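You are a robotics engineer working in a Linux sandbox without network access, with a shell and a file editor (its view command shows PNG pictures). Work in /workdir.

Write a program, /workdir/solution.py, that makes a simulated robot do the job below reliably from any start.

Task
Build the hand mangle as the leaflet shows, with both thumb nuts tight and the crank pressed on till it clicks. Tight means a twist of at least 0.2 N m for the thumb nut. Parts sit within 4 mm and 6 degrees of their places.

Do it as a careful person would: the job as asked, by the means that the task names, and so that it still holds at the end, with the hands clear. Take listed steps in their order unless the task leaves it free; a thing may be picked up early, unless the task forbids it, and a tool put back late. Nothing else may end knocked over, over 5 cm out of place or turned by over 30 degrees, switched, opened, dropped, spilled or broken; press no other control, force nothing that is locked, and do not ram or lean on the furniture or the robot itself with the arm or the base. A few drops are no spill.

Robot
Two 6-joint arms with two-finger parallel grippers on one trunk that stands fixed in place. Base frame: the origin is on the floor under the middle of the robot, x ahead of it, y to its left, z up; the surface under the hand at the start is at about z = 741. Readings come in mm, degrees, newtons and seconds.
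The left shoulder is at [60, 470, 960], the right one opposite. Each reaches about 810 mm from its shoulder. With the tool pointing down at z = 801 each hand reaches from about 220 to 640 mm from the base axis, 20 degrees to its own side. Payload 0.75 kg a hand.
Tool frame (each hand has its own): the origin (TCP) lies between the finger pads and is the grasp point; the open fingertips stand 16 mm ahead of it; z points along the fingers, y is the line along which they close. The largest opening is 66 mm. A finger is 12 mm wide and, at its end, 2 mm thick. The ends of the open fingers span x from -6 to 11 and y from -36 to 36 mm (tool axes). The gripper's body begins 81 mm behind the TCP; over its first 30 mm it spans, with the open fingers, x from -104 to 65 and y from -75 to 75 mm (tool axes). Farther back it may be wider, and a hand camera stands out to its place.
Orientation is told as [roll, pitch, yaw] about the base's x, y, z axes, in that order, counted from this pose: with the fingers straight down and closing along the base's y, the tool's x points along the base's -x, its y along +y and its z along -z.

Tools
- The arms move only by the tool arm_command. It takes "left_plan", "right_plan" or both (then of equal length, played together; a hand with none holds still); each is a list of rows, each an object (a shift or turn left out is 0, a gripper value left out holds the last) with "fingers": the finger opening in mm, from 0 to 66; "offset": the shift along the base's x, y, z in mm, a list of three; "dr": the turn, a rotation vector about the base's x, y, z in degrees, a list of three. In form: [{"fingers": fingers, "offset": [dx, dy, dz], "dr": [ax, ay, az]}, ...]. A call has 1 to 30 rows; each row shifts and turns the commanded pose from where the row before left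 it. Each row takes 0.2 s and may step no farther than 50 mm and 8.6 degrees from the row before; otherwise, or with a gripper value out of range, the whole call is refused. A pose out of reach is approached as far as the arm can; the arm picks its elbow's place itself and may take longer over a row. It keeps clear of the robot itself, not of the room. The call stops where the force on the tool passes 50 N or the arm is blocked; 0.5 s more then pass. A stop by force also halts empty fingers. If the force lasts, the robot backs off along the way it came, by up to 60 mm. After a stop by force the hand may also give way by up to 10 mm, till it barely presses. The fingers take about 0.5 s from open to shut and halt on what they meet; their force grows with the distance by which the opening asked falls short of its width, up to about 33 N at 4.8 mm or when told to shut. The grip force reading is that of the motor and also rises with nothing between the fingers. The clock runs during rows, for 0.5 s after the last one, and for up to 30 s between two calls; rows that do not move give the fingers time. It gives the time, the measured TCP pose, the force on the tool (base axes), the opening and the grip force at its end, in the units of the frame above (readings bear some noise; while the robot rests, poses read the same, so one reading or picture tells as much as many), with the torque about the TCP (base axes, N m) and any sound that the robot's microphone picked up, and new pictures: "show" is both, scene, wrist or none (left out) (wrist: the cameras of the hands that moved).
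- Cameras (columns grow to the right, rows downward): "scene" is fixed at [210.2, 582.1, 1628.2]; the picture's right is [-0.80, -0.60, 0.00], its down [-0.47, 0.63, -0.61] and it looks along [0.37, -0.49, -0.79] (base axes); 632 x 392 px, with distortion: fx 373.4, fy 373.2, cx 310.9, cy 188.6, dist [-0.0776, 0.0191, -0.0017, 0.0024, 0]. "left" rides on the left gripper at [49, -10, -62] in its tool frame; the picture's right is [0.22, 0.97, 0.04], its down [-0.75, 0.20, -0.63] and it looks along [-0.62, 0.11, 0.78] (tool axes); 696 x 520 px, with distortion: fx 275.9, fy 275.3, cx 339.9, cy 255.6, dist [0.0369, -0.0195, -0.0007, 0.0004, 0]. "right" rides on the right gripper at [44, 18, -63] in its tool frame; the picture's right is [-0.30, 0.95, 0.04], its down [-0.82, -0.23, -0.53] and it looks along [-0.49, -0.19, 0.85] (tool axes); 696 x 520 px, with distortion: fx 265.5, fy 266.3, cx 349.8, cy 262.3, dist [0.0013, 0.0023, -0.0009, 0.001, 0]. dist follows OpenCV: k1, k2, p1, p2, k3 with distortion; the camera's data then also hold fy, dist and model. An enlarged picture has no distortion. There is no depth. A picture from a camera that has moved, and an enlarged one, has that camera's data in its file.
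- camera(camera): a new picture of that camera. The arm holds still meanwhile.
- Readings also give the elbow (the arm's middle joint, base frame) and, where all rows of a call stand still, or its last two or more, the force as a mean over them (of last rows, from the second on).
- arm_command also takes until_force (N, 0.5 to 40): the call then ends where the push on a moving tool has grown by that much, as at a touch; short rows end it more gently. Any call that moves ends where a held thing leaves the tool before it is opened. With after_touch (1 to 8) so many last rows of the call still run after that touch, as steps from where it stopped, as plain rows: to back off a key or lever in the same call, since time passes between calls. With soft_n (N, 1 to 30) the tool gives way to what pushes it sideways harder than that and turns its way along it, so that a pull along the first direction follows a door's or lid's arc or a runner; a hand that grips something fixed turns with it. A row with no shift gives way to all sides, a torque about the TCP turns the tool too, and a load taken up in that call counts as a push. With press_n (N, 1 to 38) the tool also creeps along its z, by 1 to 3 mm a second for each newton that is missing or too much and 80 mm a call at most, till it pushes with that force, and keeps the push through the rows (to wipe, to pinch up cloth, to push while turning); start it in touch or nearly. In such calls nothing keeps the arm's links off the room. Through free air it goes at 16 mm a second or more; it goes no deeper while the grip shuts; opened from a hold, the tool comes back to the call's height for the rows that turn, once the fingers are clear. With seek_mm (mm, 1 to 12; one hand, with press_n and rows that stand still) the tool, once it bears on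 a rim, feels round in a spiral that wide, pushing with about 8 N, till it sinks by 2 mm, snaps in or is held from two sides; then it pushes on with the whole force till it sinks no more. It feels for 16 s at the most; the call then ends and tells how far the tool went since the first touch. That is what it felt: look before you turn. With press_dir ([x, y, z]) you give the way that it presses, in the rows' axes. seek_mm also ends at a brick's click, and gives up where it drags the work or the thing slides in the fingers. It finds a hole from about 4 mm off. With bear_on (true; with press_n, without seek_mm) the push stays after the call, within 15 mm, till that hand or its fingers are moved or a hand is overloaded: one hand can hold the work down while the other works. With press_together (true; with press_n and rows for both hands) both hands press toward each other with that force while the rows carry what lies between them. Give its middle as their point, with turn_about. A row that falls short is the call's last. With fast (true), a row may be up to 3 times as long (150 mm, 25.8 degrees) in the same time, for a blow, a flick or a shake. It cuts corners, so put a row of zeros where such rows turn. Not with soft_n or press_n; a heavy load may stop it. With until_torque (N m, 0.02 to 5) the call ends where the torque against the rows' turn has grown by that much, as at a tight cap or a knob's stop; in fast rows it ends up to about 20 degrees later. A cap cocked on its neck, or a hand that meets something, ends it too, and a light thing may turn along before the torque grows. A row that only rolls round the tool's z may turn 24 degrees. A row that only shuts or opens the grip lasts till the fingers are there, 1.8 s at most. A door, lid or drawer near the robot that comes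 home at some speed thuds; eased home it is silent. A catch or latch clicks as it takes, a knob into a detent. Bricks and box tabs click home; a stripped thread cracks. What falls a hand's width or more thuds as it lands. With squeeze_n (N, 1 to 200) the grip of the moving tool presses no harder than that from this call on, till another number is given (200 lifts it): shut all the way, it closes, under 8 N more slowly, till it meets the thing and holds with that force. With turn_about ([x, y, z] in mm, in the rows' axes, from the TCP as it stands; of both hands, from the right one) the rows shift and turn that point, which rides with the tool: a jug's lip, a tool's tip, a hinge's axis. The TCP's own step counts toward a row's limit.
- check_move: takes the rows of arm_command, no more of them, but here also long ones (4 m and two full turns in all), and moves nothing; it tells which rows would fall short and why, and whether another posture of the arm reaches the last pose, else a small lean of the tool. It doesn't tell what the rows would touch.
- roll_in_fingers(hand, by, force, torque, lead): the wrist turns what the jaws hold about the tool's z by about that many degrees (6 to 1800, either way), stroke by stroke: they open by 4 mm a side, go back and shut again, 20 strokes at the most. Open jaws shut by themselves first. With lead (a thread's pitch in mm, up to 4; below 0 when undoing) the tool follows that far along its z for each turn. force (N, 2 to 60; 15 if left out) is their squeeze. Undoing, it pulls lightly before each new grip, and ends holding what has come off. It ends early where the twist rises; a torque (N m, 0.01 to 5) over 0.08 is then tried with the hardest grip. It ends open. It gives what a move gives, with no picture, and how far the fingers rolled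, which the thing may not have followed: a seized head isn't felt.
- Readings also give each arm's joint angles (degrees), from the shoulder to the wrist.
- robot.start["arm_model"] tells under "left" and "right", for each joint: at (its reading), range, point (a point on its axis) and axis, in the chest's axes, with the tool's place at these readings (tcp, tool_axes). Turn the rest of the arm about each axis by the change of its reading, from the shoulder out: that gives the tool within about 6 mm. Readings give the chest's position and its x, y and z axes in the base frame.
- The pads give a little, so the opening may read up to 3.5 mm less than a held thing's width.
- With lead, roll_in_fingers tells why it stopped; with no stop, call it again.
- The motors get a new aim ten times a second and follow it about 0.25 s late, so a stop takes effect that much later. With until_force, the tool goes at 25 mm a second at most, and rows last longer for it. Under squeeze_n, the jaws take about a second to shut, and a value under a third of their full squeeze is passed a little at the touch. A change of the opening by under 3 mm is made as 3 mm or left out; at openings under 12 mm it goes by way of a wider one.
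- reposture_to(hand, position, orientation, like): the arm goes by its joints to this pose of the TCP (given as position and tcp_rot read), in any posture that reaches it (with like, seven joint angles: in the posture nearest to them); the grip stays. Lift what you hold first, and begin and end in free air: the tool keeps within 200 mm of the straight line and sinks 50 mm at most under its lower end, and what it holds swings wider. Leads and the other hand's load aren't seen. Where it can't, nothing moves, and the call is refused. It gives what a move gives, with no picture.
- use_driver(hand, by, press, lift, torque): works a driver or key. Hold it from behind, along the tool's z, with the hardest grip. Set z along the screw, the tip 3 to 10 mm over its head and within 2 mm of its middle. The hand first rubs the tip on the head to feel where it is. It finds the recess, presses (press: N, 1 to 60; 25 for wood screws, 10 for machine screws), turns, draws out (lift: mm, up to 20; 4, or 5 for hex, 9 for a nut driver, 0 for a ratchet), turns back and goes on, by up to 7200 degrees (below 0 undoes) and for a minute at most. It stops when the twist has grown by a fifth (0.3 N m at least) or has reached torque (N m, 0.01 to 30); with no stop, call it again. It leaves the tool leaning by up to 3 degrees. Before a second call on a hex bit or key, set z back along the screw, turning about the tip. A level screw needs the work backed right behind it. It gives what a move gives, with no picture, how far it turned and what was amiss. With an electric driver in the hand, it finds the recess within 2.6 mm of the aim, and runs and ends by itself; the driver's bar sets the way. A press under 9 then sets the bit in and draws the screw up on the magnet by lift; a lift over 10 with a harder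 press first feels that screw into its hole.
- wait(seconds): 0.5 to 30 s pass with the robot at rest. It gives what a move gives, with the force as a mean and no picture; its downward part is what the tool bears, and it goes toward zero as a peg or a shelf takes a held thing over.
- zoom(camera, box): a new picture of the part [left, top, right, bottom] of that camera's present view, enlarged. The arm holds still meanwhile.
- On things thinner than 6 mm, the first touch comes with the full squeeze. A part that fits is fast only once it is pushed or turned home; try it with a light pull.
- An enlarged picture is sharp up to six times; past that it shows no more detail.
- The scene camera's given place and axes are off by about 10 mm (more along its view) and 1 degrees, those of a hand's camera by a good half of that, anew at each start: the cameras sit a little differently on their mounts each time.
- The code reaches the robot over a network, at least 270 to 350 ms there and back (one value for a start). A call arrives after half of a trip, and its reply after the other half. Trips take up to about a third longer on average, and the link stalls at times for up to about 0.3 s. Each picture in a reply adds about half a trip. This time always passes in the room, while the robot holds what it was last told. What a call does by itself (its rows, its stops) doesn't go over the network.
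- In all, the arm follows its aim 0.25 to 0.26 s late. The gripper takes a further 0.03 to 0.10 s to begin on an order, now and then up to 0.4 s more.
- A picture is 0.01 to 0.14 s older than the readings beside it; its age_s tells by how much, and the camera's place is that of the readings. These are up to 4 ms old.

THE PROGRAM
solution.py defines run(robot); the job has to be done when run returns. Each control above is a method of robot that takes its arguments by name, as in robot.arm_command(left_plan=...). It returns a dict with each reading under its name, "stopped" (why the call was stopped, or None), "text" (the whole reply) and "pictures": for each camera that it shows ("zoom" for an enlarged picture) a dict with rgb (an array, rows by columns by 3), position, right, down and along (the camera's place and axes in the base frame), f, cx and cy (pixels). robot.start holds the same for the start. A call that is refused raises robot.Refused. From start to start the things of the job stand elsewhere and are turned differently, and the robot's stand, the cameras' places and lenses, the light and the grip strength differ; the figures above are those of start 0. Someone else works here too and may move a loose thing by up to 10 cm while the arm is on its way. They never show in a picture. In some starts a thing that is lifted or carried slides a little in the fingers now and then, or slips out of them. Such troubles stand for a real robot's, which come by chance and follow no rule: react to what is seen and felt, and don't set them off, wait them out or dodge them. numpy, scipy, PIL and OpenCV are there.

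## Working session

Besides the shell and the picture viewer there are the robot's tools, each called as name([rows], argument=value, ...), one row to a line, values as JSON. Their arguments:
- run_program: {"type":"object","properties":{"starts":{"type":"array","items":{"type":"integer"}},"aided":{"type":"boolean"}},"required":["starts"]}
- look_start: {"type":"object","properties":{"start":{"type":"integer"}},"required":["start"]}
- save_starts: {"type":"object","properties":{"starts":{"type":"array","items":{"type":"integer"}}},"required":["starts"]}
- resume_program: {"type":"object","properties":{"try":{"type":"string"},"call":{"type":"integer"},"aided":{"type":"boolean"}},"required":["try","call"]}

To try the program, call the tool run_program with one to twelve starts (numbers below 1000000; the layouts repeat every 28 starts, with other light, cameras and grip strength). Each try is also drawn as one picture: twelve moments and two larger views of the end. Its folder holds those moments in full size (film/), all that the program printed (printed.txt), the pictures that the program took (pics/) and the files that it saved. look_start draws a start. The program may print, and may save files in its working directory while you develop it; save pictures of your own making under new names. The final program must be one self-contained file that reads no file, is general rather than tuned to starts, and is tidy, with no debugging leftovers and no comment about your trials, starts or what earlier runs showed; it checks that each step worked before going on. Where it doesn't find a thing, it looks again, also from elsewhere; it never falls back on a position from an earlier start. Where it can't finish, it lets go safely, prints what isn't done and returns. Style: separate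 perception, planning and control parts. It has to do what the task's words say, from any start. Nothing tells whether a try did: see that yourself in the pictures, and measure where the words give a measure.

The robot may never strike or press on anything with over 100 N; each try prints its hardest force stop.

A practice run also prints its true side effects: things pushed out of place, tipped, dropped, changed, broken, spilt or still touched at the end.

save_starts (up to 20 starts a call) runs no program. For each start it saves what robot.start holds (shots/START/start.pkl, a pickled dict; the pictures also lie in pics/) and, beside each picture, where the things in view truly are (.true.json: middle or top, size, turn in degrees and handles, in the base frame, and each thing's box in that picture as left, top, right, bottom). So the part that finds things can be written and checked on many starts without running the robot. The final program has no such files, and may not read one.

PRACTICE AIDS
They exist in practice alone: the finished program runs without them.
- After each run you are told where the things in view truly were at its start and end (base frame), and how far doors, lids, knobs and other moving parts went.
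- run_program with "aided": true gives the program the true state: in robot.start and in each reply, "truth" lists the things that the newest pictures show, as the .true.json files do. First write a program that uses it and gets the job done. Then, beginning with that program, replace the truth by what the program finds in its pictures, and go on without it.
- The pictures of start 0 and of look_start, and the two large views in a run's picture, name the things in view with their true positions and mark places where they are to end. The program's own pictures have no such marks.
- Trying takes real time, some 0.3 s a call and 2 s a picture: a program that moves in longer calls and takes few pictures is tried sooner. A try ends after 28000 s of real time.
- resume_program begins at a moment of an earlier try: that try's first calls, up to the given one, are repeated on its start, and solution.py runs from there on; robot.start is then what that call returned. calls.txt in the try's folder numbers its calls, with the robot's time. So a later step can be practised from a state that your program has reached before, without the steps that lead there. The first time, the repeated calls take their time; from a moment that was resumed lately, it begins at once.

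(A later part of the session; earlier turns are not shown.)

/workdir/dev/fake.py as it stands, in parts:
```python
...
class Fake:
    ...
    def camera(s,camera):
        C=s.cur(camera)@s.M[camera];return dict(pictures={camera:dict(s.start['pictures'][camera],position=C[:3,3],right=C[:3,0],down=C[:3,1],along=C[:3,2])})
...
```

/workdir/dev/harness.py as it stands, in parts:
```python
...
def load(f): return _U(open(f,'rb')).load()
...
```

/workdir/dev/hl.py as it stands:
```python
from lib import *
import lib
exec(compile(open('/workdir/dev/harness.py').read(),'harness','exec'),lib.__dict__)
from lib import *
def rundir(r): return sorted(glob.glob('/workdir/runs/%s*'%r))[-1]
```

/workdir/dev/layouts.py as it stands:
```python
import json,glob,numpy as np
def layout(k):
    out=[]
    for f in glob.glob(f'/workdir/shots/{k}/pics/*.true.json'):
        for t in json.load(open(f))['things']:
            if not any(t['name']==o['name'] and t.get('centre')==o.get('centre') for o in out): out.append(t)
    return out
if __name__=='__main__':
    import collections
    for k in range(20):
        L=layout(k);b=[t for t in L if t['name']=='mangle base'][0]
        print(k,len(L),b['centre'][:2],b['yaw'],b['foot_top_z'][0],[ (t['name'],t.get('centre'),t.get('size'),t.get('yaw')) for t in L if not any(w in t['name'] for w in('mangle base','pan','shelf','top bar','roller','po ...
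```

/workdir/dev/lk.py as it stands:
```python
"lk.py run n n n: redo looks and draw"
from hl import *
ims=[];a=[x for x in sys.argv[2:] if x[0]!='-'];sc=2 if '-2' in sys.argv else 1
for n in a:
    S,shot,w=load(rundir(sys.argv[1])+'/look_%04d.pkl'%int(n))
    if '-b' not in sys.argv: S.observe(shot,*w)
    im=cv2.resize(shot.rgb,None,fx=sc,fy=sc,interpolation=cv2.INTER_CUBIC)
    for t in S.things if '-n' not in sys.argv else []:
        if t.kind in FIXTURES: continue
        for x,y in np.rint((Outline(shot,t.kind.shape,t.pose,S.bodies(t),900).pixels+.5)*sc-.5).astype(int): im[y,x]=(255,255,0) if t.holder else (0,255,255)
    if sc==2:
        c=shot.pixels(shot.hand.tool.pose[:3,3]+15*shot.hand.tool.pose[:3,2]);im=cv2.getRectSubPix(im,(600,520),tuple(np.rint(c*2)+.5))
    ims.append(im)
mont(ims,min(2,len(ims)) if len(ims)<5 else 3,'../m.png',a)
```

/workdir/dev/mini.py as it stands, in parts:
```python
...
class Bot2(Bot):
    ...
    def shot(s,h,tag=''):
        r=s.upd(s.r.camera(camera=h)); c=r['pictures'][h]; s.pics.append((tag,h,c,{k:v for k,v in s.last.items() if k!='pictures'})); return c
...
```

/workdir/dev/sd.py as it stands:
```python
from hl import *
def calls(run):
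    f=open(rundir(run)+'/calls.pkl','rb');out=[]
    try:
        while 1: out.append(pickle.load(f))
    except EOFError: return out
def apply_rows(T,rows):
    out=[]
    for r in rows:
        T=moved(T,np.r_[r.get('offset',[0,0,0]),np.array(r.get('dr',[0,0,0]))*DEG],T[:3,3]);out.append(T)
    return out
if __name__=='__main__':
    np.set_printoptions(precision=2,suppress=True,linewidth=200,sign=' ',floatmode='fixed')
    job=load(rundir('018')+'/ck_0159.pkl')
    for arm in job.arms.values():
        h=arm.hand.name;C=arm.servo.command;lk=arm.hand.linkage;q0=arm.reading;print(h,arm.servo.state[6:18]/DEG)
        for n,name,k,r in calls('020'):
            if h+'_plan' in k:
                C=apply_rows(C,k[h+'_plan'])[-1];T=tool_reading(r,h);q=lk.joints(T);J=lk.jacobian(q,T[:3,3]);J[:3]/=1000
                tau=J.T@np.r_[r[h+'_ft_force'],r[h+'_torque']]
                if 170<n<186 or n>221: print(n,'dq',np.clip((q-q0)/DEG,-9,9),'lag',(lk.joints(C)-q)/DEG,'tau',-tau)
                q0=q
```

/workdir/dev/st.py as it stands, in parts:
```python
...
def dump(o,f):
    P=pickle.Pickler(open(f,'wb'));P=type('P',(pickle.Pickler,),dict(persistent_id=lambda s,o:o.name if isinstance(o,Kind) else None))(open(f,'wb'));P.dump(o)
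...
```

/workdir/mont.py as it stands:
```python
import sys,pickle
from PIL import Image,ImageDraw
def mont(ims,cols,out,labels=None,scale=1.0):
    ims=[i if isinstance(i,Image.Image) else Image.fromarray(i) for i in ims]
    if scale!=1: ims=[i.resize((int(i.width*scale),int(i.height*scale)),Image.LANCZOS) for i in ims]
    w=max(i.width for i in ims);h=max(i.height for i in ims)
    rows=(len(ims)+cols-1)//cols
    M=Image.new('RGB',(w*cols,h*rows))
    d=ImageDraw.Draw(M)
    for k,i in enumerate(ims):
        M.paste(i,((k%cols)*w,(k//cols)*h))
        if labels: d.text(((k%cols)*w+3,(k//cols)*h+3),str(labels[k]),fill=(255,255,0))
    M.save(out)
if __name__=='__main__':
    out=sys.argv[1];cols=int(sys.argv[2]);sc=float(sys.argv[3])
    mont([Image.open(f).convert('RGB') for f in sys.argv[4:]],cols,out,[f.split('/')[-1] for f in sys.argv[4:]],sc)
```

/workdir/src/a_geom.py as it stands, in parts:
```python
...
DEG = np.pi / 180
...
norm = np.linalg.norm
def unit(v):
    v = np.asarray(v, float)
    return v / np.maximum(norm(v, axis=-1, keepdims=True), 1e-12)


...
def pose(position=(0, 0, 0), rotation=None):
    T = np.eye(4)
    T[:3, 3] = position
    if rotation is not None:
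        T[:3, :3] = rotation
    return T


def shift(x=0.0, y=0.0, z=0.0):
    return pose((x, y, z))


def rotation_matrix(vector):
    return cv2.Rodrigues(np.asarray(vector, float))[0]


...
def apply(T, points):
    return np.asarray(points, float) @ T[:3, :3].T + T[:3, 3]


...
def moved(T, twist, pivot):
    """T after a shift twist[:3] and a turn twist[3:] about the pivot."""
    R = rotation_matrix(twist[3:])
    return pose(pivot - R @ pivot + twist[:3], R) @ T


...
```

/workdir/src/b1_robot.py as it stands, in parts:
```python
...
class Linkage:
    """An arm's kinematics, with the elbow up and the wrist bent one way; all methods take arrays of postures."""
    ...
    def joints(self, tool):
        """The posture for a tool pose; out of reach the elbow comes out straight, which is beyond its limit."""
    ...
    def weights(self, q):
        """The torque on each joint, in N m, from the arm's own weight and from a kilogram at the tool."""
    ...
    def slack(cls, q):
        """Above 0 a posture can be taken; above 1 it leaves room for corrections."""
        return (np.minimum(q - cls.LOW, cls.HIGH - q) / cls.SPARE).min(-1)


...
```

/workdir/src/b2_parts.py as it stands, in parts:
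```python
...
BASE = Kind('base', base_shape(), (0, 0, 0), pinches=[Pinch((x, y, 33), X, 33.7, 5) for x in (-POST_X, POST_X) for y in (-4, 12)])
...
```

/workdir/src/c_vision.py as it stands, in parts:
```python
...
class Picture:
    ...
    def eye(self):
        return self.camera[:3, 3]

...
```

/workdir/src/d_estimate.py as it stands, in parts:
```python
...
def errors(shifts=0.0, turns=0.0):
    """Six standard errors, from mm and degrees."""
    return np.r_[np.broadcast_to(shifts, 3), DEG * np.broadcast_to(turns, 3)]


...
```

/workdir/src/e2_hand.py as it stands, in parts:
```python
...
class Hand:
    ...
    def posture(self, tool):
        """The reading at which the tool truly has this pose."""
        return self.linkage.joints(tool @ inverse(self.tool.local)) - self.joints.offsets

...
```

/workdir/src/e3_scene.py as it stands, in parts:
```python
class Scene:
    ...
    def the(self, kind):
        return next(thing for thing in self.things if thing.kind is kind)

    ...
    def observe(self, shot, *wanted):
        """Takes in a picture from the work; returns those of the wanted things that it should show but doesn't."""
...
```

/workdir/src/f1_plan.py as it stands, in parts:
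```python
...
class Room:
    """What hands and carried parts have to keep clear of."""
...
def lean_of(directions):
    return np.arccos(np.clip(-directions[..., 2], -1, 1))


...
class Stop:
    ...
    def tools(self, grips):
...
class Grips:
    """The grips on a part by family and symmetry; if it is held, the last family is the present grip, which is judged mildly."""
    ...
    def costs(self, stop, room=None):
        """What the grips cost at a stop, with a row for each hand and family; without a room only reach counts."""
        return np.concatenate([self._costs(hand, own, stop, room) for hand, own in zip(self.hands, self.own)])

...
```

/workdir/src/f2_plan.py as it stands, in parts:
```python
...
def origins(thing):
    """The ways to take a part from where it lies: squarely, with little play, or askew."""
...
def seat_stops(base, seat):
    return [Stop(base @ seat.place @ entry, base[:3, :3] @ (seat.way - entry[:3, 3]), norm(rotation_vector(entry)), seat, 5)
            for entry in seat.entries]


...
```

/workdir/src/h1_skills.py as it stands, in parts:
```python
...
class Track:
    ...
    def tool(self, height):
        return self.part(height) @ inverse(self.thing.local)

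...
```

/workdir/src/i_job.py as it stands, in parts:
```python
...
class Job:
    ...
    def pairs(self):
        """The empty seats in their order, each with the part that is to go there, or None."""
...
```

```bash
cd /workdir/dev && cat > t1.py <<'E'
from hl import *
job=load(rundir('030')+'/ck_0570.pkl');S=job.scene
seat,thing=job.pairs()[0]
G=Grips(S,thing);room=Room(S,thing)
print(thing.pose)
for name,stop in [('o',origins(thing)[0]),('o1',origins(thing)[1])]+[('s',s) for s in seat_stops(S.the(BASE).pose,seat)]:
    a=G.costs(stop).reshape(2,-1);b=G.costs(stop,room).reshape(2,-1)
    print(name,a.min(1),b.min(1))
stop=seat_stops(S.the(BASE).pose,seat)[0]
for hand in S.hands.values():
  for f in range(0,48,1):
    T=stop.tools(G.poses[f])
    T=T[T[:,2,2]<0]
    if len(T) and f<24: print(hand.name,f,(lean_of(T[:,:3,2])/DEG).round(),[Linkage.slack(hand.posture(x)).round(1) for x in (T,shift(z=55)@T,T@shift(z=-75))])
E
python t1.py
```

```text
[[ -1.   -0.1   0.  515.2]
 [  0.1  -1.    0.  239.2]
 [  0.    0.    1.  742.2]
 [  0.    0.    0.    1. ]]
o [0.1 inf] [inf inf]
o1 [0.1 inf] [inf inf]
s [0.5 0.5] [0.5 0.5]
left 0 [0. 0.] [array([-0.8, -0.8]), array([-0.8, -0.8]), array([-0.8, -0.8])]
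left 1 [7. 8.] [array([-0.8, -0.8]), array([-0.8, -0.8]), array([-0.8, -0.8])]
left 2 [15. 15.] [array([-0.8, -0.8]), array([-0.8, -0.8]), array([-0.8, -0.8])]
left 3 [22. 23.] [array([-0.8, -0.8]), array([-0.8, -0.8]), array([-0.8, -0.8])]
left 4 [30. 30.] [array([-0.8,  1.5]), array([-1.1, -0.7]), array([-1.2,  1.9])]
left 5 [37. 38.] [array([-1.3,  2.7]), array([-1.8,  1.9]), array([-1.8,  3.3])]
left 6 [45. 45.] [array([-1.9,  3.5]), array([-2.4,  2.9]), array([-2.4,  4.3])]
left 7 [52. 53.] [array([-2.5,  4.1]), array([-2.9,  3.7]), array([-2.9,  5. ])]
left 8 [60. 60.] [array([-3. ,  4.6]), array([-3.4,  4.2]), array([-3.4,  5.6])]
left 9 [67. 68.] [array([-3.5,  4.9]), array([-3.8,  4.7]), array([-3.9,  6. ])]
left 10 [75. 75.] [array([-3.8,  5.1]), array([-4.1,  5. ]), array([-4.2,  6.3])]
left 11 [82. 83.] [array([-4.1,  5.2]), array([-4.2,  5.2]), array([-4.5,  6.3])]
left 12 [90. 90.] [array([-4.3, -4.3]), array([-4.3, -4.3]), array([-4.6, -4.6])]
left 13 [82. 83.] [array([-4.1,  5.2]), array([-4.3,  5.1]), array([-4.5,  5. ])]
left 14 [75. 75.] [array([-3.9,  5.1]), array([-4.1,  4.9]), array([-4.2,  6.2])]
left 15 [67. 68.] [array([-3.5,  4.8]), array([-3.8,  4.6]), array([-3.9,  5.9])]
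left 16 [60. 60.] [array([-3. ,  4.5]), array([-3.4,  4.1]), array([-3.5,  5.5])]
left 17 [52. 53.] [array([-2.5,  4. ]), array([-2.9,  3.5]), array([-3. ,  4.9])]
left 18 [45. 45.] [array([-1.9,  3.4]), array([-2.4,  2.7]), array([-2.4,  4.1])]
left 19 [37. 38.] [array([-1.3,  2.5]), array([-1.8,  1.6]), array([-1.9,  3.1])]
left 20 [30. 30.] [array([-0.8,  1.2]), array([-1.2, -0.8]), array([-1.3,  1.6])]
left 21 [22. 23.] [array([-0.8, -0.8]), array([-0.8, -0.8]), array([-0.8, -0.8])]
left 22 [15. 15.] [array([-0.8, -0.8]), array([-0.8, -0.8]), array([-0.8, -0.8])]
left 23 [7. 8.] [array([-0.8, -0.8]), array([-0.8, -0.8]), array([-0.8, -0.8])]
right 0 [0. 0.] [array([-0.9, -0.9]), array([-0.9, -0.9]), array([-0.9, -0.9])]
right 1 [7. 8.] [array([-0.9, -0.9]), array([-0.9, -0.9]), array([-0.9, -0.9])]
right 2 [15. 15.] [array([-0.9, -0.9]), array([-0.9, -0.9]), array([-0.9, -0.9])]
right 3 [22. 23.] [array([ 0.3, -0.9]), array([-0.9, -0.9]), array([-0.9, -0.9])]
right 4 [30. 30.] [array([ 1.9, -0.9]), array([ 0.5, -1. ]), array([ 1.8, -1.1])]
right 5 [37. 38.] [array([ 2.8, -1. ]), array([ 1.9, -1.5]), array([ 3. , -1.7])]
right 6 [45. 45.] [array([ 3.4, -1.5]), array([ 2.8, -2. ]), array([ 3.8, -2.1])]
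right 7 [52. 53.] [array([ 3.9, -2. ]), array([ 3.5, -2.4]), array([ 4.5, -2.6])]
right 8 [60. 60.] [array([ 4.3, -2.4]), array([ 4. , -2.8]), array([ 5., -3.])]
right 9 [67. 68.] [array([ 4.6, -2.8]), array([ 4.3, -3.1]), array([ 5.3, -3.3])]
right 10 [75. 75.] [array([ 4.8, -3.1]), array([ 4.6, -3.3]), array([ 5.5, -3.6])]
right 11 [82. 83.] [array([ 4.7, -3.3]), array([ 4.8, -3.4]), array([ 5.6, -3.8])]
right 12 [90. 90.] [array([3.9, 4.1]), array([4.9, 4.9]), array([4.9, 4.9])]
right 13 [82. 83.] [array([ 4.8, -3.3]), array([ 4.8, -3.5]), array([ 5.6, -3.8])]
right 14 [75. 75.] [array([ 4.7, -3.1]), array([ 4.6, -3.3]), array([ 5.5, -3.6])]
right 15 [67. 68.] [array([ 4.5, -2.9]), array([ 4.3, -3.1]), array([ 5.3, -3.3])]
right 16 [60. 60.] [array([ 4.2, -2.5]), array([ 3.9, -2.8]), array([ 4.9, -3. ])]
right 17 [52. 53.] [array([ 3.8, -2.1]), array([ 3.4, -2.5]), array([ 4.4, -2.6])]
right 18 [45. 45.] [array([ 3.3, -1.6]), array([ 2.7, -2.1]), array([ 3.7, -2.2])]
right 19 [37. 38.] [array([ 2.6, -1.1]), array([ 1.7, -1.6]), array([ 2.9, -1.7])]
right 20 [30. 30.] [array([ 1.6, -0.9]), array([-0.1, -1.1]), array([ 1.6, -1.2])]
right 21 [22. 23.] [array([-0.5, -0.9]), array([-0.9, -0.9]), array([-0.9, -0.9])]
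right 22 [15. 15.] [array([-0.9, -0.9]), array([-0.9, -0.9]), array([-0.9, -0.9])]
right 23 [7. 8.] [array([-0.9, -0.9]), array([-0.9, -0.9]), array([-0.9, -0.9])]
```

```bash
cd /workdir/dev && cat > t1.py <<'E'
from hl import *
job=load(rundir('030')+'/ck_0570.pkl');S=job.scene
seat,thing=job.pairs()[0]
print(S.level)
for t in S.things:
    if not t.seat: print(t.kind.name,t.middle,(apply(t.pose,t.kind.shape.vertices)[:,2].min()-S.level).round(1))
for h in S.hands.values(): print(h.joints.offsets/DEG)
E
python t1.py; cat ../src/d_estimate.py; python lk.py 030 415 >/dev/null
```

```text
741.632644492693
base [466.9 -17.8 787. ] -2.7
leaflet [796.2 -73.3 877. ] -0.3
right board [ 444.6 -352.1  757.3] -0.4
left board [520.8 289.2 744.9] 0.1
top bar [515.2 239.2 749.2] -0.2
feed shelf [499.3 501.4 741.5] -8.2
washer [ 370.4 -379.2  755.2] 11.5
washer [ 368.2 -444.   756.8] 13.0
thumb nut [ 298.2 -424.4  755.1] 4.4
thumb nut [ 408.1 -389.5  754.2] 3.3
crank [ 522.7 -556.3  750.8] -2.5
table [627.  -19.1 761.6] -100.4
[-1.7  0.9 -0.6  6.7 -0.3 -1. ]
[-0.7  0.2 -0.   3.6 -1.7  2.3]
# =============================================================================
# Perception: one joint estimate of the arms, the cameras and the things
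# =============================================================================

def twist_map(T, pivot):
    """The matrix that turns a twist in a pose's own axes into one about the pivot."""
    R = T[:3, :3]
    return np.block([[R, np.cross(R.T, pivot - T[:3, 3]).T], [np.zeros((3, 3)), R]])


def errors(shifts=0.0, turns=0.0):
    """Six standard errors, from mm and degrees."""
    return np.r_[np.broadcast_to(shifts, 3), DEG * np.broadcast_to(turns, 3)]


class Frame:
    """An uncertain pose, held relative to a parent frame."""

    def __init__(self, parent, local):
        self.parent, self.local = parent, local
        self.index = None

    @property
    def pose(self):
        return self.local if self.parent is None else self.parent.pose @ self.local

    def lever(self, pivot):
        return twist_map(self.pose, pivot)

    def correct(self, error):
        self.local = self.local @ pose(error[:3], rotation_matrix(error[3:]))


class Joints(Frame):
    """The end of an arm, uncertain by the offsets of its joints' readings."""

    def __init__(self, linkage, reading):
        super().__init__(None, None)
        self.linkage, self.reading, self.offsets = linkage, reading, np.zeros(6)

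    @property
    def pose(self):
        return self.linkage.tool(self.reading + self.offsets)

    def lever(self, pivot):
        return self.linkage.jacobian(self.reading + self.offsets, pivot)

    def correct(self, error):
        self.offsets = self.offsets + error


class Estimate:
    """A tree of frames with one covariance: an error-state Kalman filter."""

    def __init__(self):
        self.frames, self.doubts, self.covariance = [], np.zeros(0), np.zeros((0, 0))

    def add(self, frame, doubt):
        frame.index = slice(6 * len(self.frames), 6 * len(self.frames) + 6)
        self.frames.append(frame)
        self.covariance = block_diag(self.covariance, np.diag(doubt ** 2))
        self.doubts = np.r_[self.doubts, doubt]
        return frame

    def restart(self):
        """Forgets all evidence, but keeps the poses."""
        self.covariance = np.diag(self.doubts ** 2)

    def _lever(self, frame, viewer, pivot):
        """How the state moves a frame against a viewer, as a twist about the pivot."""
        lever = np.zeros((6, len(self.covariance)))
        for sign, link in ((1, frame), (-1, viewer)):
            while link is not None:
                lever[:, link.index] += sign * link.lever(pivot)
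                link = link.parent
        return lever

    def freedom(self, frame, viewer, pivot):
        """Columns of twists, each one standard error large, by which a frame may lie off as the viewer sees it."""
        lever = self._lever(frame, viewer, pivot)
        return np.linalg.cholesky(lever @ self.covariance @ lever.T + np.diag(errors(0.3, 0.2) ** 2))

    def absorb(self, frame, viewer, fit, floor):
        """Takes in a fit of a frame as seen from the viewer; floor is its least error."""
        lever = self._lever(frame, viewer, fit.pivot)
        surprise = fit.information @ twist_between(frame.pose, fit.pose, fit.pivot) + fit.gradient
        spread = lever @ self.covariance @ lever.T + np.diag(floor ** 2)
        gain = self.covariance @ lever.T @ np.linalg.inv(np.eye(6) + fit.information @ spread)
        self.covariance = self.covariance - gain @ fit.information @ lever @ self.covariance
        self.covariance = (self.covariance + self.covariance.T) / 2
        for other, error in zip(self.frames, (gain @ surprise).reshape(-1, 6)):
            other.correct(error)

    def fade(self, frame, keep, doubt):
        """Keeps a share of what is known of a frame's own error, and makes the rest up to the doubt."""
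        self.covariance[frame.index] *= keep
        self.covariance[:, frame.index] *= keep
        self.covariance[frame.index, frame.index] += (1 - keep ** 2) * np.diag(doubt ** 2)

    def loosen(self, frame, pivot, basis):
        """Allows for the frame having moved by these twists about the pivot."""
        own = np.linalg.solve(frame.lever(pivot), basis)
        self.covariance[frame.index, frame.index] += own @ own.T

    def hand_over(self, frame, parent):
        """From now on the frame moves with another parent."""
        T = frame.pose
        change = np.eye(len(self.covariance))
        change[frame.index] = np.linalg.solve(frame.lever(T[:3, 3]), self._lever(frame, parent, T[:3, 3]))
        self.covariance = change @ self.covariance @ change.T
        frame.parent, frame.local = parent, inverse(parent.pose) @ T
```

View /workdir/m.png

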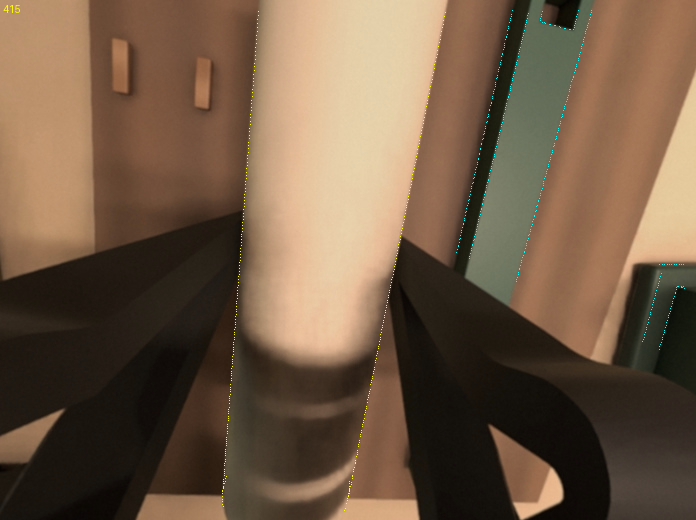

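```bash
cd /workdir/dev && ls ../runs; for r in ../runs/*; do echo -n "$(basename $r):$(ls $r | grep -c look_) "; done; echo; grep -n "class Fit" -A22 ../src/c_vision.py; cat > t1.py <<'E'
from sd import *
for n,name,k,r in calls('030'):
    if name=='camera': print(n,r['truth'][:2]);break
E
python t1.py; ls *.pkl; du -sh ../runs; df -h /workdir | tail -1
```

```text
002_start0
003_start0
004_start0
005_start0
006_start0
007_start0
008_start0
009_start0
010_start0
011_start0
012_start0
012_start1
012_start2
012_start3
013_start0
014_start0
014_start1
014_start11
014_start13
014_start15
014_start18
014_start2
014_start3
014_start4
014_start5
014_start6
014_start8
015_start0
016_start1
016_start13
016_start15
016_start18
016_start2
016_start3
016_start5
016_start6
016_start8
017_start2
018_start2
019_start2
020_start2
021_start2
022_start2
023_start2
024_start2
025_start2
026_start2
027_start2
028_start2
029_start2
030_start2
002_start0:0 003_start0:0 004_start0:0 005_start0:0 006_start0:0 007_start0:0 008_start0:0 009_start0:0 010_start0:0 011_start0:0 012_start0:0 012_start1:0 012_start2:0 012_start3:0 013_start0:0 014_start0:0 014_start1:0 014_start11:0 014_start13:0 014_start15:0 014_start18:0 014_start2:0 014_start3:0 014_start4:0 014_start5:0 014_start6:0 014_start8:0 015_start0:0 016_start1:0 016_start13:0 016_start15:0 016_start18:0 016_start2:0 016_start3:0 016_start5:0 016_start6:0 016_start8:0 017_start2:5 018_start2:38 019_start2:1 020_start2:28 021_start2:0 022_start2:52 023_start2:0 024_start2:0 025_start2:0 026_start2:0 027_start2:7 028_start2:55 029_start2:39 030_start2:56 
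170:class Fit:
171-    """A pose found in pictures, and their evidence on a further twist about the pivot.
172-
173-    match is the share of the shape's outline that the pictures bear out, count the number of points on it.
174-    """
175-    pose: np.ndarray
176-    pivot: np.ndarray
177-    information: np.ndarray
178-    gradient: np.ndarray = 0.0
179-    match: float = 1.0
180-    count: int = 0
181-
182-    def placed(self, T):
183-        R = block_diag(T[:3, :3], T[:3, :3])
184-        return Fit(T @ self.pose, apply(T, self.pivot), R @ self.information @ R.T, R @ self.gradient, self.match, self.count)
185-
186-
187-def freedom(pivot, shifts=(0, 0, 0), turns=(0, 0, 0), about=None, axes=None):
188-    """Columns of twists about the pivot, each one standard error large; the turns are about another point if given."""
189-    axes = np.eye(3) if axes is None else axes[:3, :3]
190-    lever = np.zeros(3) if about is None else pivot - about
191-    columns = [np.r_[size * axis, 0, 0, 0] for size, axis in zip(np.broadcast_to(shifts, 3), axes.T)]
192-    columns += [size * DEG * np.r_[np.cross(axis, lever), axis] for size, axis in zip(np.broadcast_to(turns, 3), axes.T)]
409 [{'name': 'mangle base', 'centre': [463.0, -23.0, 789.0], 'size': [300.0, 130.0, 97.0], 'yaw': -86.0, 'tilt': 0, 'foot_top_z': [741.0, 838.0]}, {'name': 'drip pan', 'centre': [468.0, -23.0, 763.0], 'size': [150.0, 56.0, 20.0], 'yaw': 94.0, 'tilt': 0, 'foot_top_z': [753.0, 773.0]}]
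base.pkl
boards.pkl
cal_0.pkl
cal_1.pkl
cal_13.pkl
cal_15.pkl
cal_18.pkl
cal_2.pkl
cal_3.pkl
cal_5.pkl
cal_6.pkl
cal_8.pkl
det_0.pkl
det_1.pkl
det_13.pkl
det_15.pkl
det_18.pkl
det_2.pkl
det_3.pkl
det_5.pkl
det_6.pkl
det_8.pkl
scene_0.pkl
scene_1.pkl
scene_13.pkl
scene_15.pkl
scene_18.pkl
scene_2.pkl
scene_3.pkl
scene_5.pkl
scene_6.pkl
scene_8.pkl
914M	../runs
/dev/vda        252G  2.5G   79G   3% /
```

```bash
cd /workdir/dev && cat > col.py <<'E'
"col.py out run... : fits of looks with truth"
from sd import *
out=[]
for run in sys.argv[2:]:
    tr={n:r.get('truth') for n,name,k,r in calls(run) if name=='camera'}
    for f in sorted(glob.glob(rundir(run)+'/look_*.pkl')):
        n=int(f[-8:-4]);S,shot,w=load(f);lib.log=lambda *a:0
        S.observe(shot,*w);h=shot.hand
        for t,fit in shot.fits.items():
            L=[x for x in tr[n] or [] if x['name'].endswith(t.kind.name) and 'centre' in x]
            if not L or fit.match<.65: continue
            x=min(L,key=lambda x:norm(t.middle-x['centre']))
            if norm(t.middle-x['centre'])>20: continue
            v=t.kind.shape.vertices
            out.append(dict(run=run,n=n,hand=h.name,q=shot.reading,mass=h.held.kind.mass if h.held else 0,kind=t.kind.name,held=bool(t.holder),seat=bool(t.seat),pose=fit.pose,pivot=fit.pivot,info=fit.information,grad=fit.gradient,truth=x,mid=(v.min(0)+v.max(0))/2,cam=h.camera.local,mount=h.mount,sh=h.linkage.shoulder,off=h.joints.offsets,est=t.pose))
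pickle.dump(out,open(sys.argv[1],'wb'));print(len(out))
E
time python col.py col2.pkl 022 028 029 030
cat > fm.py <<'E'
from hl import *
from scipy.optimize import least_squares
np.set_printoptions(precision=2)
for fn in sys.argv[1:]:
 D=pickle.load(open(fn,'rb'))
 for hand in ('left','right'):
    d=[x for x in D if x['hand']==hand and not x['held'] and x['kind'] not in('square post',)]
    lk=Linkage(d[0]['sh']);q=np.array([x['q'] for x in d]);own,ld=lk.weights(q);m=np.array([x['mass'] for x in d])[:,None]
    W=[];P=[];U=[]
    for x in d:
        c=apply(x['pose'],x['mid']);I=x['info']+np.diag(errors(10,5)**-2);C=np.linalg.inv(I);dx=C@x['grad']
        T=moved(x['pose'],dx,x['pivot']);A=np.eye(6);A[:3,3:]=np.cross(np.eye(3),c-x['pivot']).T
        up=T[:3,:3]@x['est'][2,:3].round() if 'roller' not in x['kind'] else T[:3,:3]@x['est'][2,:3];up=unit(up)
        B=np.eye(6);B[3:,3:]=np.cross(np.eye(3),up).T
        C=B@A@C@A.T@B.T+np.diag(errors(.6,.25 if x['kind']=='base' or not x['seat'] and 'roller' not in x['kind'] else 30)**2)
        W.append(np.linalg.inv(np.linalg.cholesky(C)));P.append(apply(T,x['mid']));U.append(up)
    W,P,U=map(np.array,(W,P,U));TC=np.array([x['truth']['centre'] for x in d])
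    def raw(p):
        cam=d[-1]['cam']@pose(p[6:9],rotation_matrix(p[9:12]*DEG))
        M=shift(*lk.shoulder)@pose(p[12:15],rotation_matrix(p[15:18]*DEG))@shift(*-lk.shoulder)
        C=M@lk.tool(q+DEG*(p[:6]+p[18:24]*(own+m*ld)))@cam
        R=C[:,:3,:3].transpose(0,2,1)
        return np.c_[np.einsum('nij,nj->ni',R,TC-C[:,:3,3])-P,R[:,:,2]-U],C
    base=np.r_[[1,.5,.5,2.7,2,2.3],1,1,1,.3,.3,.3,5,5,5,np.full(9,1e-4)]
    for name,ex in (('offs',{}),('tilt',{15:1,16:1,17:1}),('sag',{19:.3,20:.3,21:2,22:2,23:2}),('both',{15:1,16:1,17:1,19:.3,20:.3,21:2,22:2,23:2}),('sag0',{12:.01,13:.01,14:.01,19:.3,20:.3,21:2,22:2,23:2}),('offs0',{12:.01,13:.01,14:.01})):
        s=base.copy()
        for k,v in ex.items(): s[k]=v
        r=least_squares(lambda u:np.r_[np.einsum('nij,nj->ni',W,raw(u*s)[0]).ravel(),u],np.zeros(24),loss='soft_l1');p=r.x*s
        e,C=raw(p);ew=np.einsum('nij,nj->ni',C[:,:3,:3],e[:,:3])
        print(hand,name,len(d),'cost %d'%r.cost,np.percentile(abs(ew),80,0),'off',p[:6],'cam',p[6:12],'mnt',p[12:18],'sag',p[19:])
E
python fm.py col2.pkl
```

```text
664
left offs 235 cost 294 [0.81 1.03 1.44] off [-1.97  1.1  -0.58  6.86 -0.22 -0.84] cam [ 0.11  1.41 -2.5   0.03 -0.04 -0.05] mnt [-0.09 -5.57  2.4   0.   -0.   -0.  ] sag [ 0.  0.  0. -0.  0.]
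left tilt 235 cost 172 [0.56 1.02 1.22] off [-0.95  0.33 -0.3   6.63 -0.19 -0.9 ] cam [ 0.01  0.74 -1.28  0.    0.05  0.02] mnt [-0.95 -6.71  0.43  0.53 -0.14 -0.95] sag [ 0.  0. -0.  0.  0.]
left sag 235 cost 281 [0.78 1.07 1.56] off [-1.97  0.7  -0.45  6.86 -0.05 -0.84] cam [ 0.27  1.94 -3.42 -0.01 -0.04 -0.07] mnt [ 0.24 -5.77  0.17  0.   -0.    0.  ] sag [ 0.03 -0.03  0.01 -0.22  0.38]
left both 235 cost 170 [0.6  1.05 1.24] off [-0.95  0.16 -0.29  6.64 -0.17 -0.88] cam [ 0.04  0.82 -1.57 -0.02  0.04  0.01] mnt [-0.78 -6.84 -0.32  0.55 -0.08 -0.95] sag [ 0.    0.02 -0.14 -0.09  0.35]
left sag0 235 cost 440 [0.93 1.44 2.08] off [-2.39  1.41 -1.23  6.96 -0.12 -1.17] cam [-1.27  1.12 -4.96 -0.3   0.02  0.07] mnt [ 0.   -0.01  0.    0.   -0.   -0.  ] sag [ 0.02 -0.05 -0.86 -0.27  1.52]
left offs0 235 cost 459 [0.94 1.48 1.95] off [-2.41  1.36 -1.29  6.97 -0.15 -1.22] cam [-1.46  0.2  -3.5  -0.29  0.02  0.08] mnt [ 0.   -0.01  0.    0.   -0.    0.  ] sag [ 0. -0. -0. -0. -0.]
right offs 194 cost 257 [0.7  1.14 1.37] off [-1.05 -0.36  0.2   3.56 -1.67  2.35] cam [ 0.42 -0.27  0.64 -0.04 -0.08 -0.08] mnt [-5.79 -3.08 -0.87  0.    0.   -0.  ] sag [ 0. -0. -0.  0.  0.]
right tilt 194 cost 237 [0.72 1.09 1.42] off [-0.51  0.34 -0.06  3.56 -1.69  2.3 ] cam [ 0.27 -0.16  0.53 -0.02 -0.04 -0.03] mnt [-6.22 -4.14 -0.    0.39 -0.24 -0.51] sag [ 0. -0. -0.  0.  0.]
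right sag 194 cost 252 [0.71 1.17 1.41] off [-1.04 -0.71  0.5   3.6  -1.66  2.28] cam [ 0.26 -0.23  0.56 -0.07 -0.05 -0.04] mnt [-5.58 -3.17 -1.36  0.    0.   -0.  ] sag [ 0.04 -0.09 -0.15  0.14  1.  ]
right both 194 cost 235 [0.72 1.09 1.46] off [-0.51  0.11  0.15  3.57 -1.67  2.27] cam [ 0.2  -0.11  0.43 -0.03 -0.02 -0.01] mnt [-6.01 -4.17 -0.35  0.36 -0.21 -0.51] sag [ 0.02 -0.06 -0.08  0.07  0.88]
right sag0 194 cost 470 [1.31 1.56 1.37] off [-0.87 -2.43  2.03  3.37 -1.77  2.63] cam [ 0.24 -0.29  3.58  0.12 -0.08 -0.05] mnt [-0. -0. -0.  0.  0. -0.] sag [ 0.13 -0.12  1.64  1.37  1.34]
right offs0 194 cost 519 [1.43 1.79 1.76] off [-0.87 -1.16  1.44  3.39 -1.72  2.76] cam [ 0.71  0.34  1.73 -0.09 -0.17 -0.18] mnt [-0. -0. -0. -0.  0. -0.] sag [0. 0. 0. 0. 0.]
real	0m50.378s
user	1m28.711s
sys	0m1.391s
```

```bash
cd /workdir/dev && ls *.py; cat st.py lib.py; ls ../runs/016_start1 ../runs/015_start0 ../runs/017_start2 | head -40; grep -l "scene_%" *.py; cat fake.py
```

```text
armfit.py
armlib.py
ba0.py
cal0.py
cal1.py
cal2.py
col.py
crank.py
d3.py
det0.py
det1.py
det2.py
det3.py
ed.py
fake.py
fe0.py
fing0.py
fit2.py
fitbase.py
fitparts.py
fm.py
fm0.py
fm1.py
fm2.py
fp.py
fx0.py
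fx1.py
fx2.py
hand.py
hand2.py
hand3.py
harness.py
hl.py
jit.py
kp.py
lag.py
layouts.py
lib.py
lk.py
mini.py
mk.py
pick_survey.py
pl0.py
plot.py
retable.py
run_survey.py
sd.py
servo_t.py
servo_t2.py
servo_t3.py
servo_t4.py
servo_t5.py
show.py
st.py
st2.py
stitch.py
sv.py
t1.py
t2.py
t3.py
t4.py
top.py
tops.py
tq.py
v1.py
x1.py
x2.py
x3.py
zm.py
from lib import *
from layouts import layout
import io
def truth_pose(t):
    n=t['name'];c=np.array(t['centre']);y=t['yaw']*DEG
    return c,y
def make_scene(k):
    D=survey_data(k);S=Scene(D['start']);shots=[]
    for h,hand in S.hands.items():
        cs=[unjpg(cs[0]) for hh,cs in D['log'][1:] if hh==h];hand.align_camera(cs);shots+=[Shot(hand,c) for c in cs]
    S.calibrate(shots);return S,shots
ORDER=[LEAFLET,RIGHT_BOARD,LEFT_BOARD,POST,POST,LONG_ROLLER,SHORT_ROLLER,BAR,PAN,SHELF,RED,RED,BEECH,BEECH,BLACK,BLACK,WASHER,WASHER,NUT,NUT,SPRING,SPRING,CRANK]
KINDS={k.name:k for k in ORDER+[BASE,TABLE]}
def dump(o,f):
    P=pickle.Pickler(open(f,'wb'));P=type('P',(pickle.Pickler,),dict(persistent_id=lambda s,o:o.name if isinstance(o,Kind) else None))(open(f,'wb'));P.dump(o)
def undump(f):
    return type('U',(pickle.Unpickler,),dict(persistent_load=lambda s,n:KINDS[n]))(open(f,'rb')).load()
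if __name__=='__main__':
    import resource
    for k in map(int,sys.argv[1:]):
        t=time.time();S,shots=make_scene(k);t1=time.time();miss=S.take_stock(shots,STOCK);S.settle(shots);S.find_table(shots);S.things[-1].match=0;L=layout(k);s=''
        off=S.the(BASE).middle-L[0]['centre']
        for th in S.things[1:]:
            d=[norm(th.middle-off-x['centre']) for x in L if x['name'].endswith(th.kind.name)]
            s+=' %s%s'%(th.kind.name[:3]+th.kind.name[-1],('!' if th.pose[2,2]<.9 and th.kind.downs[0][2]==-1 and 'roll' not in th.kind.name else '')+('(%d)'%min(d) if d else ''))
        print(k,'%.0f+%.0f s'%(t1-t,time.time()-t1),resource.getrusage(0).ru_maxrss//1024,'MB',[m.name for m in miss],s,flush=True);dump(S,f'scene_{k}.pkl');del shots
import glob,pickle,sys,os,time
sys.path.insert(0,'/workdir')
def _load():
    for f in sorted(glob.glob('/workdir/src/*.py')):
        exec(compile(open(f).read(),f,'exec'),globals())
_load()
from mont import mont
np.set_printoptions(precision=2,suppress=True,linewidth=170)
def campose(c):
    A=np.array([c['right'],c['down'],c['along']],float).T
    u,_,v=np.linalg.svd(A)
    return pose(c['position'],u@v)
def draw(pic,items,scale=1,screens=()):
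    im=pic.rgb.copy()
    if scale!=1: im=cv2.resize(im,None,fx=scale,fy=scale,interpolation=cv2.INTER_CUBIC)
    for it in items:
        sh,T=it[:2];col=it[2] if len(it)>2 else (0,255,255)
        o=Outline(pic,sh,T,screens,900)
        for u in (o.pixels+.5)*scale-.5:
            x,y=int(round(u[0])),int(round(u[1]))
            if 0<=y<im.shape[0] and 0<=x<im.shape[1]: im[y,x]=col
    return im
def fit_params(make,g,obs,free,iters=4,reach=5,verbose=True):
    """obs: list of [pictures, T, screens]; joint pose+parameter fit. make(g)->Shape"""
    for it in range(iters):
        sh=make(g);H=np.eye(len(free))*0.3;b=np.zeros(len(free))
        alt=[]
        for k in free:
            g2=dict(g);g2[k]+=0.01;alt.append(make(g2))
        for o in obs:
            pics,T,scr=o;pv=apply(T,sh.middle)
            f=refine_pose(pics,sh,T,T,pv,freedom(pv,3,2),scr,reaches=(reach,));T=o[1]=f.pose
            Js=[];rs=[];ws=[]
            for p in pics:
                ol=Outline(p,sh,T,scr,900)
                if len(ol)==0: continue
                eye=apply(inverse(T),p.eye);E=sh.edges(eye)
                from scipy.spatial import cKDTree
                idx=cKDTree(E[:,:3]).query(apply(inverse(T),ol.points))[1]
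                J=ol.jacobian(pv);cols=[]
                for a in alt:
                    E2=a.edges(eye)
                    d=(E2[idx,:3]-E[idx,:3]) if len(E2)==len(E) else E2[cKDTree(E2[:,:3]).query(E[idx,:3])[1],:3]-E[idx,:3]
                    cols.append((J[:,:3]*(d@T[:3,:3].T)).sum(1)/0.01)
                off,st=ol.nearby_edges(reach);L=st*np.exp(-.5*(off/(reach/2.5))**2);k=(np.arange(len(ol)),L.argmax(1))
                Js.append(np.c_[J,np.array(cols).T]);rs.append(off[k]);ws.append(L[k]*ol.weights/np.hypot(.5,.12*norm(J[:,:3],axis=1))**2*.2)
            if not Js: continue
            J=np.concatenate(Js);r=np.concatenate(rs);w=np.concatenate(ws)
            A=J.T@(J*w[:,None]);v=J.T@(w*r);A[:6,:6]+=np.diag([.01]*3+[100]*3)
            Ai=np.linalg.inv(A[:6,:6]);H+=A[6:,6:]-A[6:,:6]@Ai@A[:6,6:];b+=v[6:]-A[6:,:6]@Ai@v[:6]
        d=np.linalg.solve(H,b)
        for k,x in zip(free,d): g[k]+=1.3*x
    if verbose: print({k:(round(float(g[k]),2),round(float(s),2)) for k,s in zip(free,np.sqrt(np.diag(np.linalg.inv(H))))})
    return g
import mini
def FK(h,q): p,R=mini.fk(h,q);return pose(p,R)
_s0=pickle.load(open('/workdir/shots/0/start.pkl','rb'))
M0={h:inverse(pose(_s0[h+'_position'],mini.rpy2R(_s0[h+'_tcp_rot'])))@campose(_s0['pictures'][h]) for h in('left','right')}
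def truecam0(h,c):
    T=campose(c)@inverse(M0[h]);q=mini.ik(h,T[:3,3],T[:3,:3])
    return FK(h,q+mini.OFF[h])@M0[h]@shift(-1.3,-2,-3)
def unjpg(c):
    c=dict(c);c['rgb']=cv2.imdecode(c['jpg'],1)[...,::-1].copy();return c
def survey_data(k): return pickle.load(open(sorted(glob.glob(f'/workdir/runs/01[5-7]_start{k}/data.pkl'))[-1],'rb'))

os.system('rm -f /workdir/m.png')
../runs/015_start0:
calls.txt
data.pkl
film
film.png
pics
printed.txt
solution.py

../runs/016_start1:
calls.txt
data.pkl
film
film.png
pics
printed.txt
solution.py

../runs/017_start2:
calls.txt
ck_0036.pkl
ck_0052.pkl
film
film.png
log.txt
look_0039.pkl
look_0041.pkl
look_0045.pkl
look_0047.pkl
look_0052.pkl
pics
printed.txt
solution.py
"offline smoke test with an ideal robot and blank pictures"
from hl import *
import st
class Fake:
    Refused=ValueError
    def __init__(s,start):
        s.start=start;s.T={h:tool_reading(start,h) for h in('left','right')};s.w={h:66 for h in s.T};s.t=0;s.M={h:inverse(s.T[h])@camera_reading(start['pictures'][h]) for h in s.T}
    def cur(s,h):
        a=[a for a in s.job.arms.values() if a.hand.name==h][0];return a.hand.linkage.tool(a.servo.aim)
    def arm_command(s,**k):
        r=dict(stopped=None,text='');s.t+=1+.2*max(len(v) for a,v in k.items() if 'plan' in a);r['time_s']=s.t
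        for h in s.T:
            for row in k.get(h+'_plan',[]):
                if 'fingers' in row: s.w[h]=row['fingers'] or s.width
            T=s.cur(h);r.update({h+'_position':T[:3,3],h+'_tcp_rot':Rotation.from_matrix(T[:3,:3]@DOWNWARD).as_euler('xyz',degrees=True),h+'_gripper_width':s.w[h],h+'_ft_force':[0,0,0],h+'_torque':[0,0,0]})
        return r
    def camera(s,camera):
        C=s.cur(camera)@s.M[camera];return dict(pictures={camera:dict(s.start['pictures'][camera],position=C[:3,3],right=C[:3,0],down=C[:3,1],along=C[:3,2])})
def fake_job(k):
    os.makedirs('/tmp/fake',exist_ok=True);S=st.undump(f'/workdir/dev/scene_{k}.pkl');os.chdir('/tmp/fake')
    for t in S.things: t.holder=None
    F=Fake(survey_data(k)['start']);job=Job(Spy(F));job.scene=S;job.arms={h:Arm(Spy.one,S,h) for h in S.hands.values()};F.job=job
    for a in job.arms.values(): a.reading=a.hand.posture(a.home);a.hand.follow(a.reading);a.servo.restart(a.reading);a.hand.pinch=None
    return job
Scene.observe=lambda *a:[]
@patch(None,'grip')
def _(old,arm,t,c): Spy.one.robot.width=c.pinch.width;old(arm,t,c)
if __name__=='__main__':
    for k in sys.argv[1:]:
        job=fake_job(int(k));t=time.process_time();job.make_room()
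        for seat,th in job.pairs():
            try: job.fill(seat)
            except Trouble as e:
                print('  ',e,th.pose[:3,3].round(),'held' if th.holder else '')
                if th.holder: th.holder.held=None;th.holder=None
                th.parent=job.scene.the(BASE);th.local=seat.place;th.seat=seat
        print(k,'calls',Spy.one.n,'time %d cpu %d'%(Spy.one.t,time.process_time()-t),'picks',open('log.txt').read().count('PICK'),flush=True)
```

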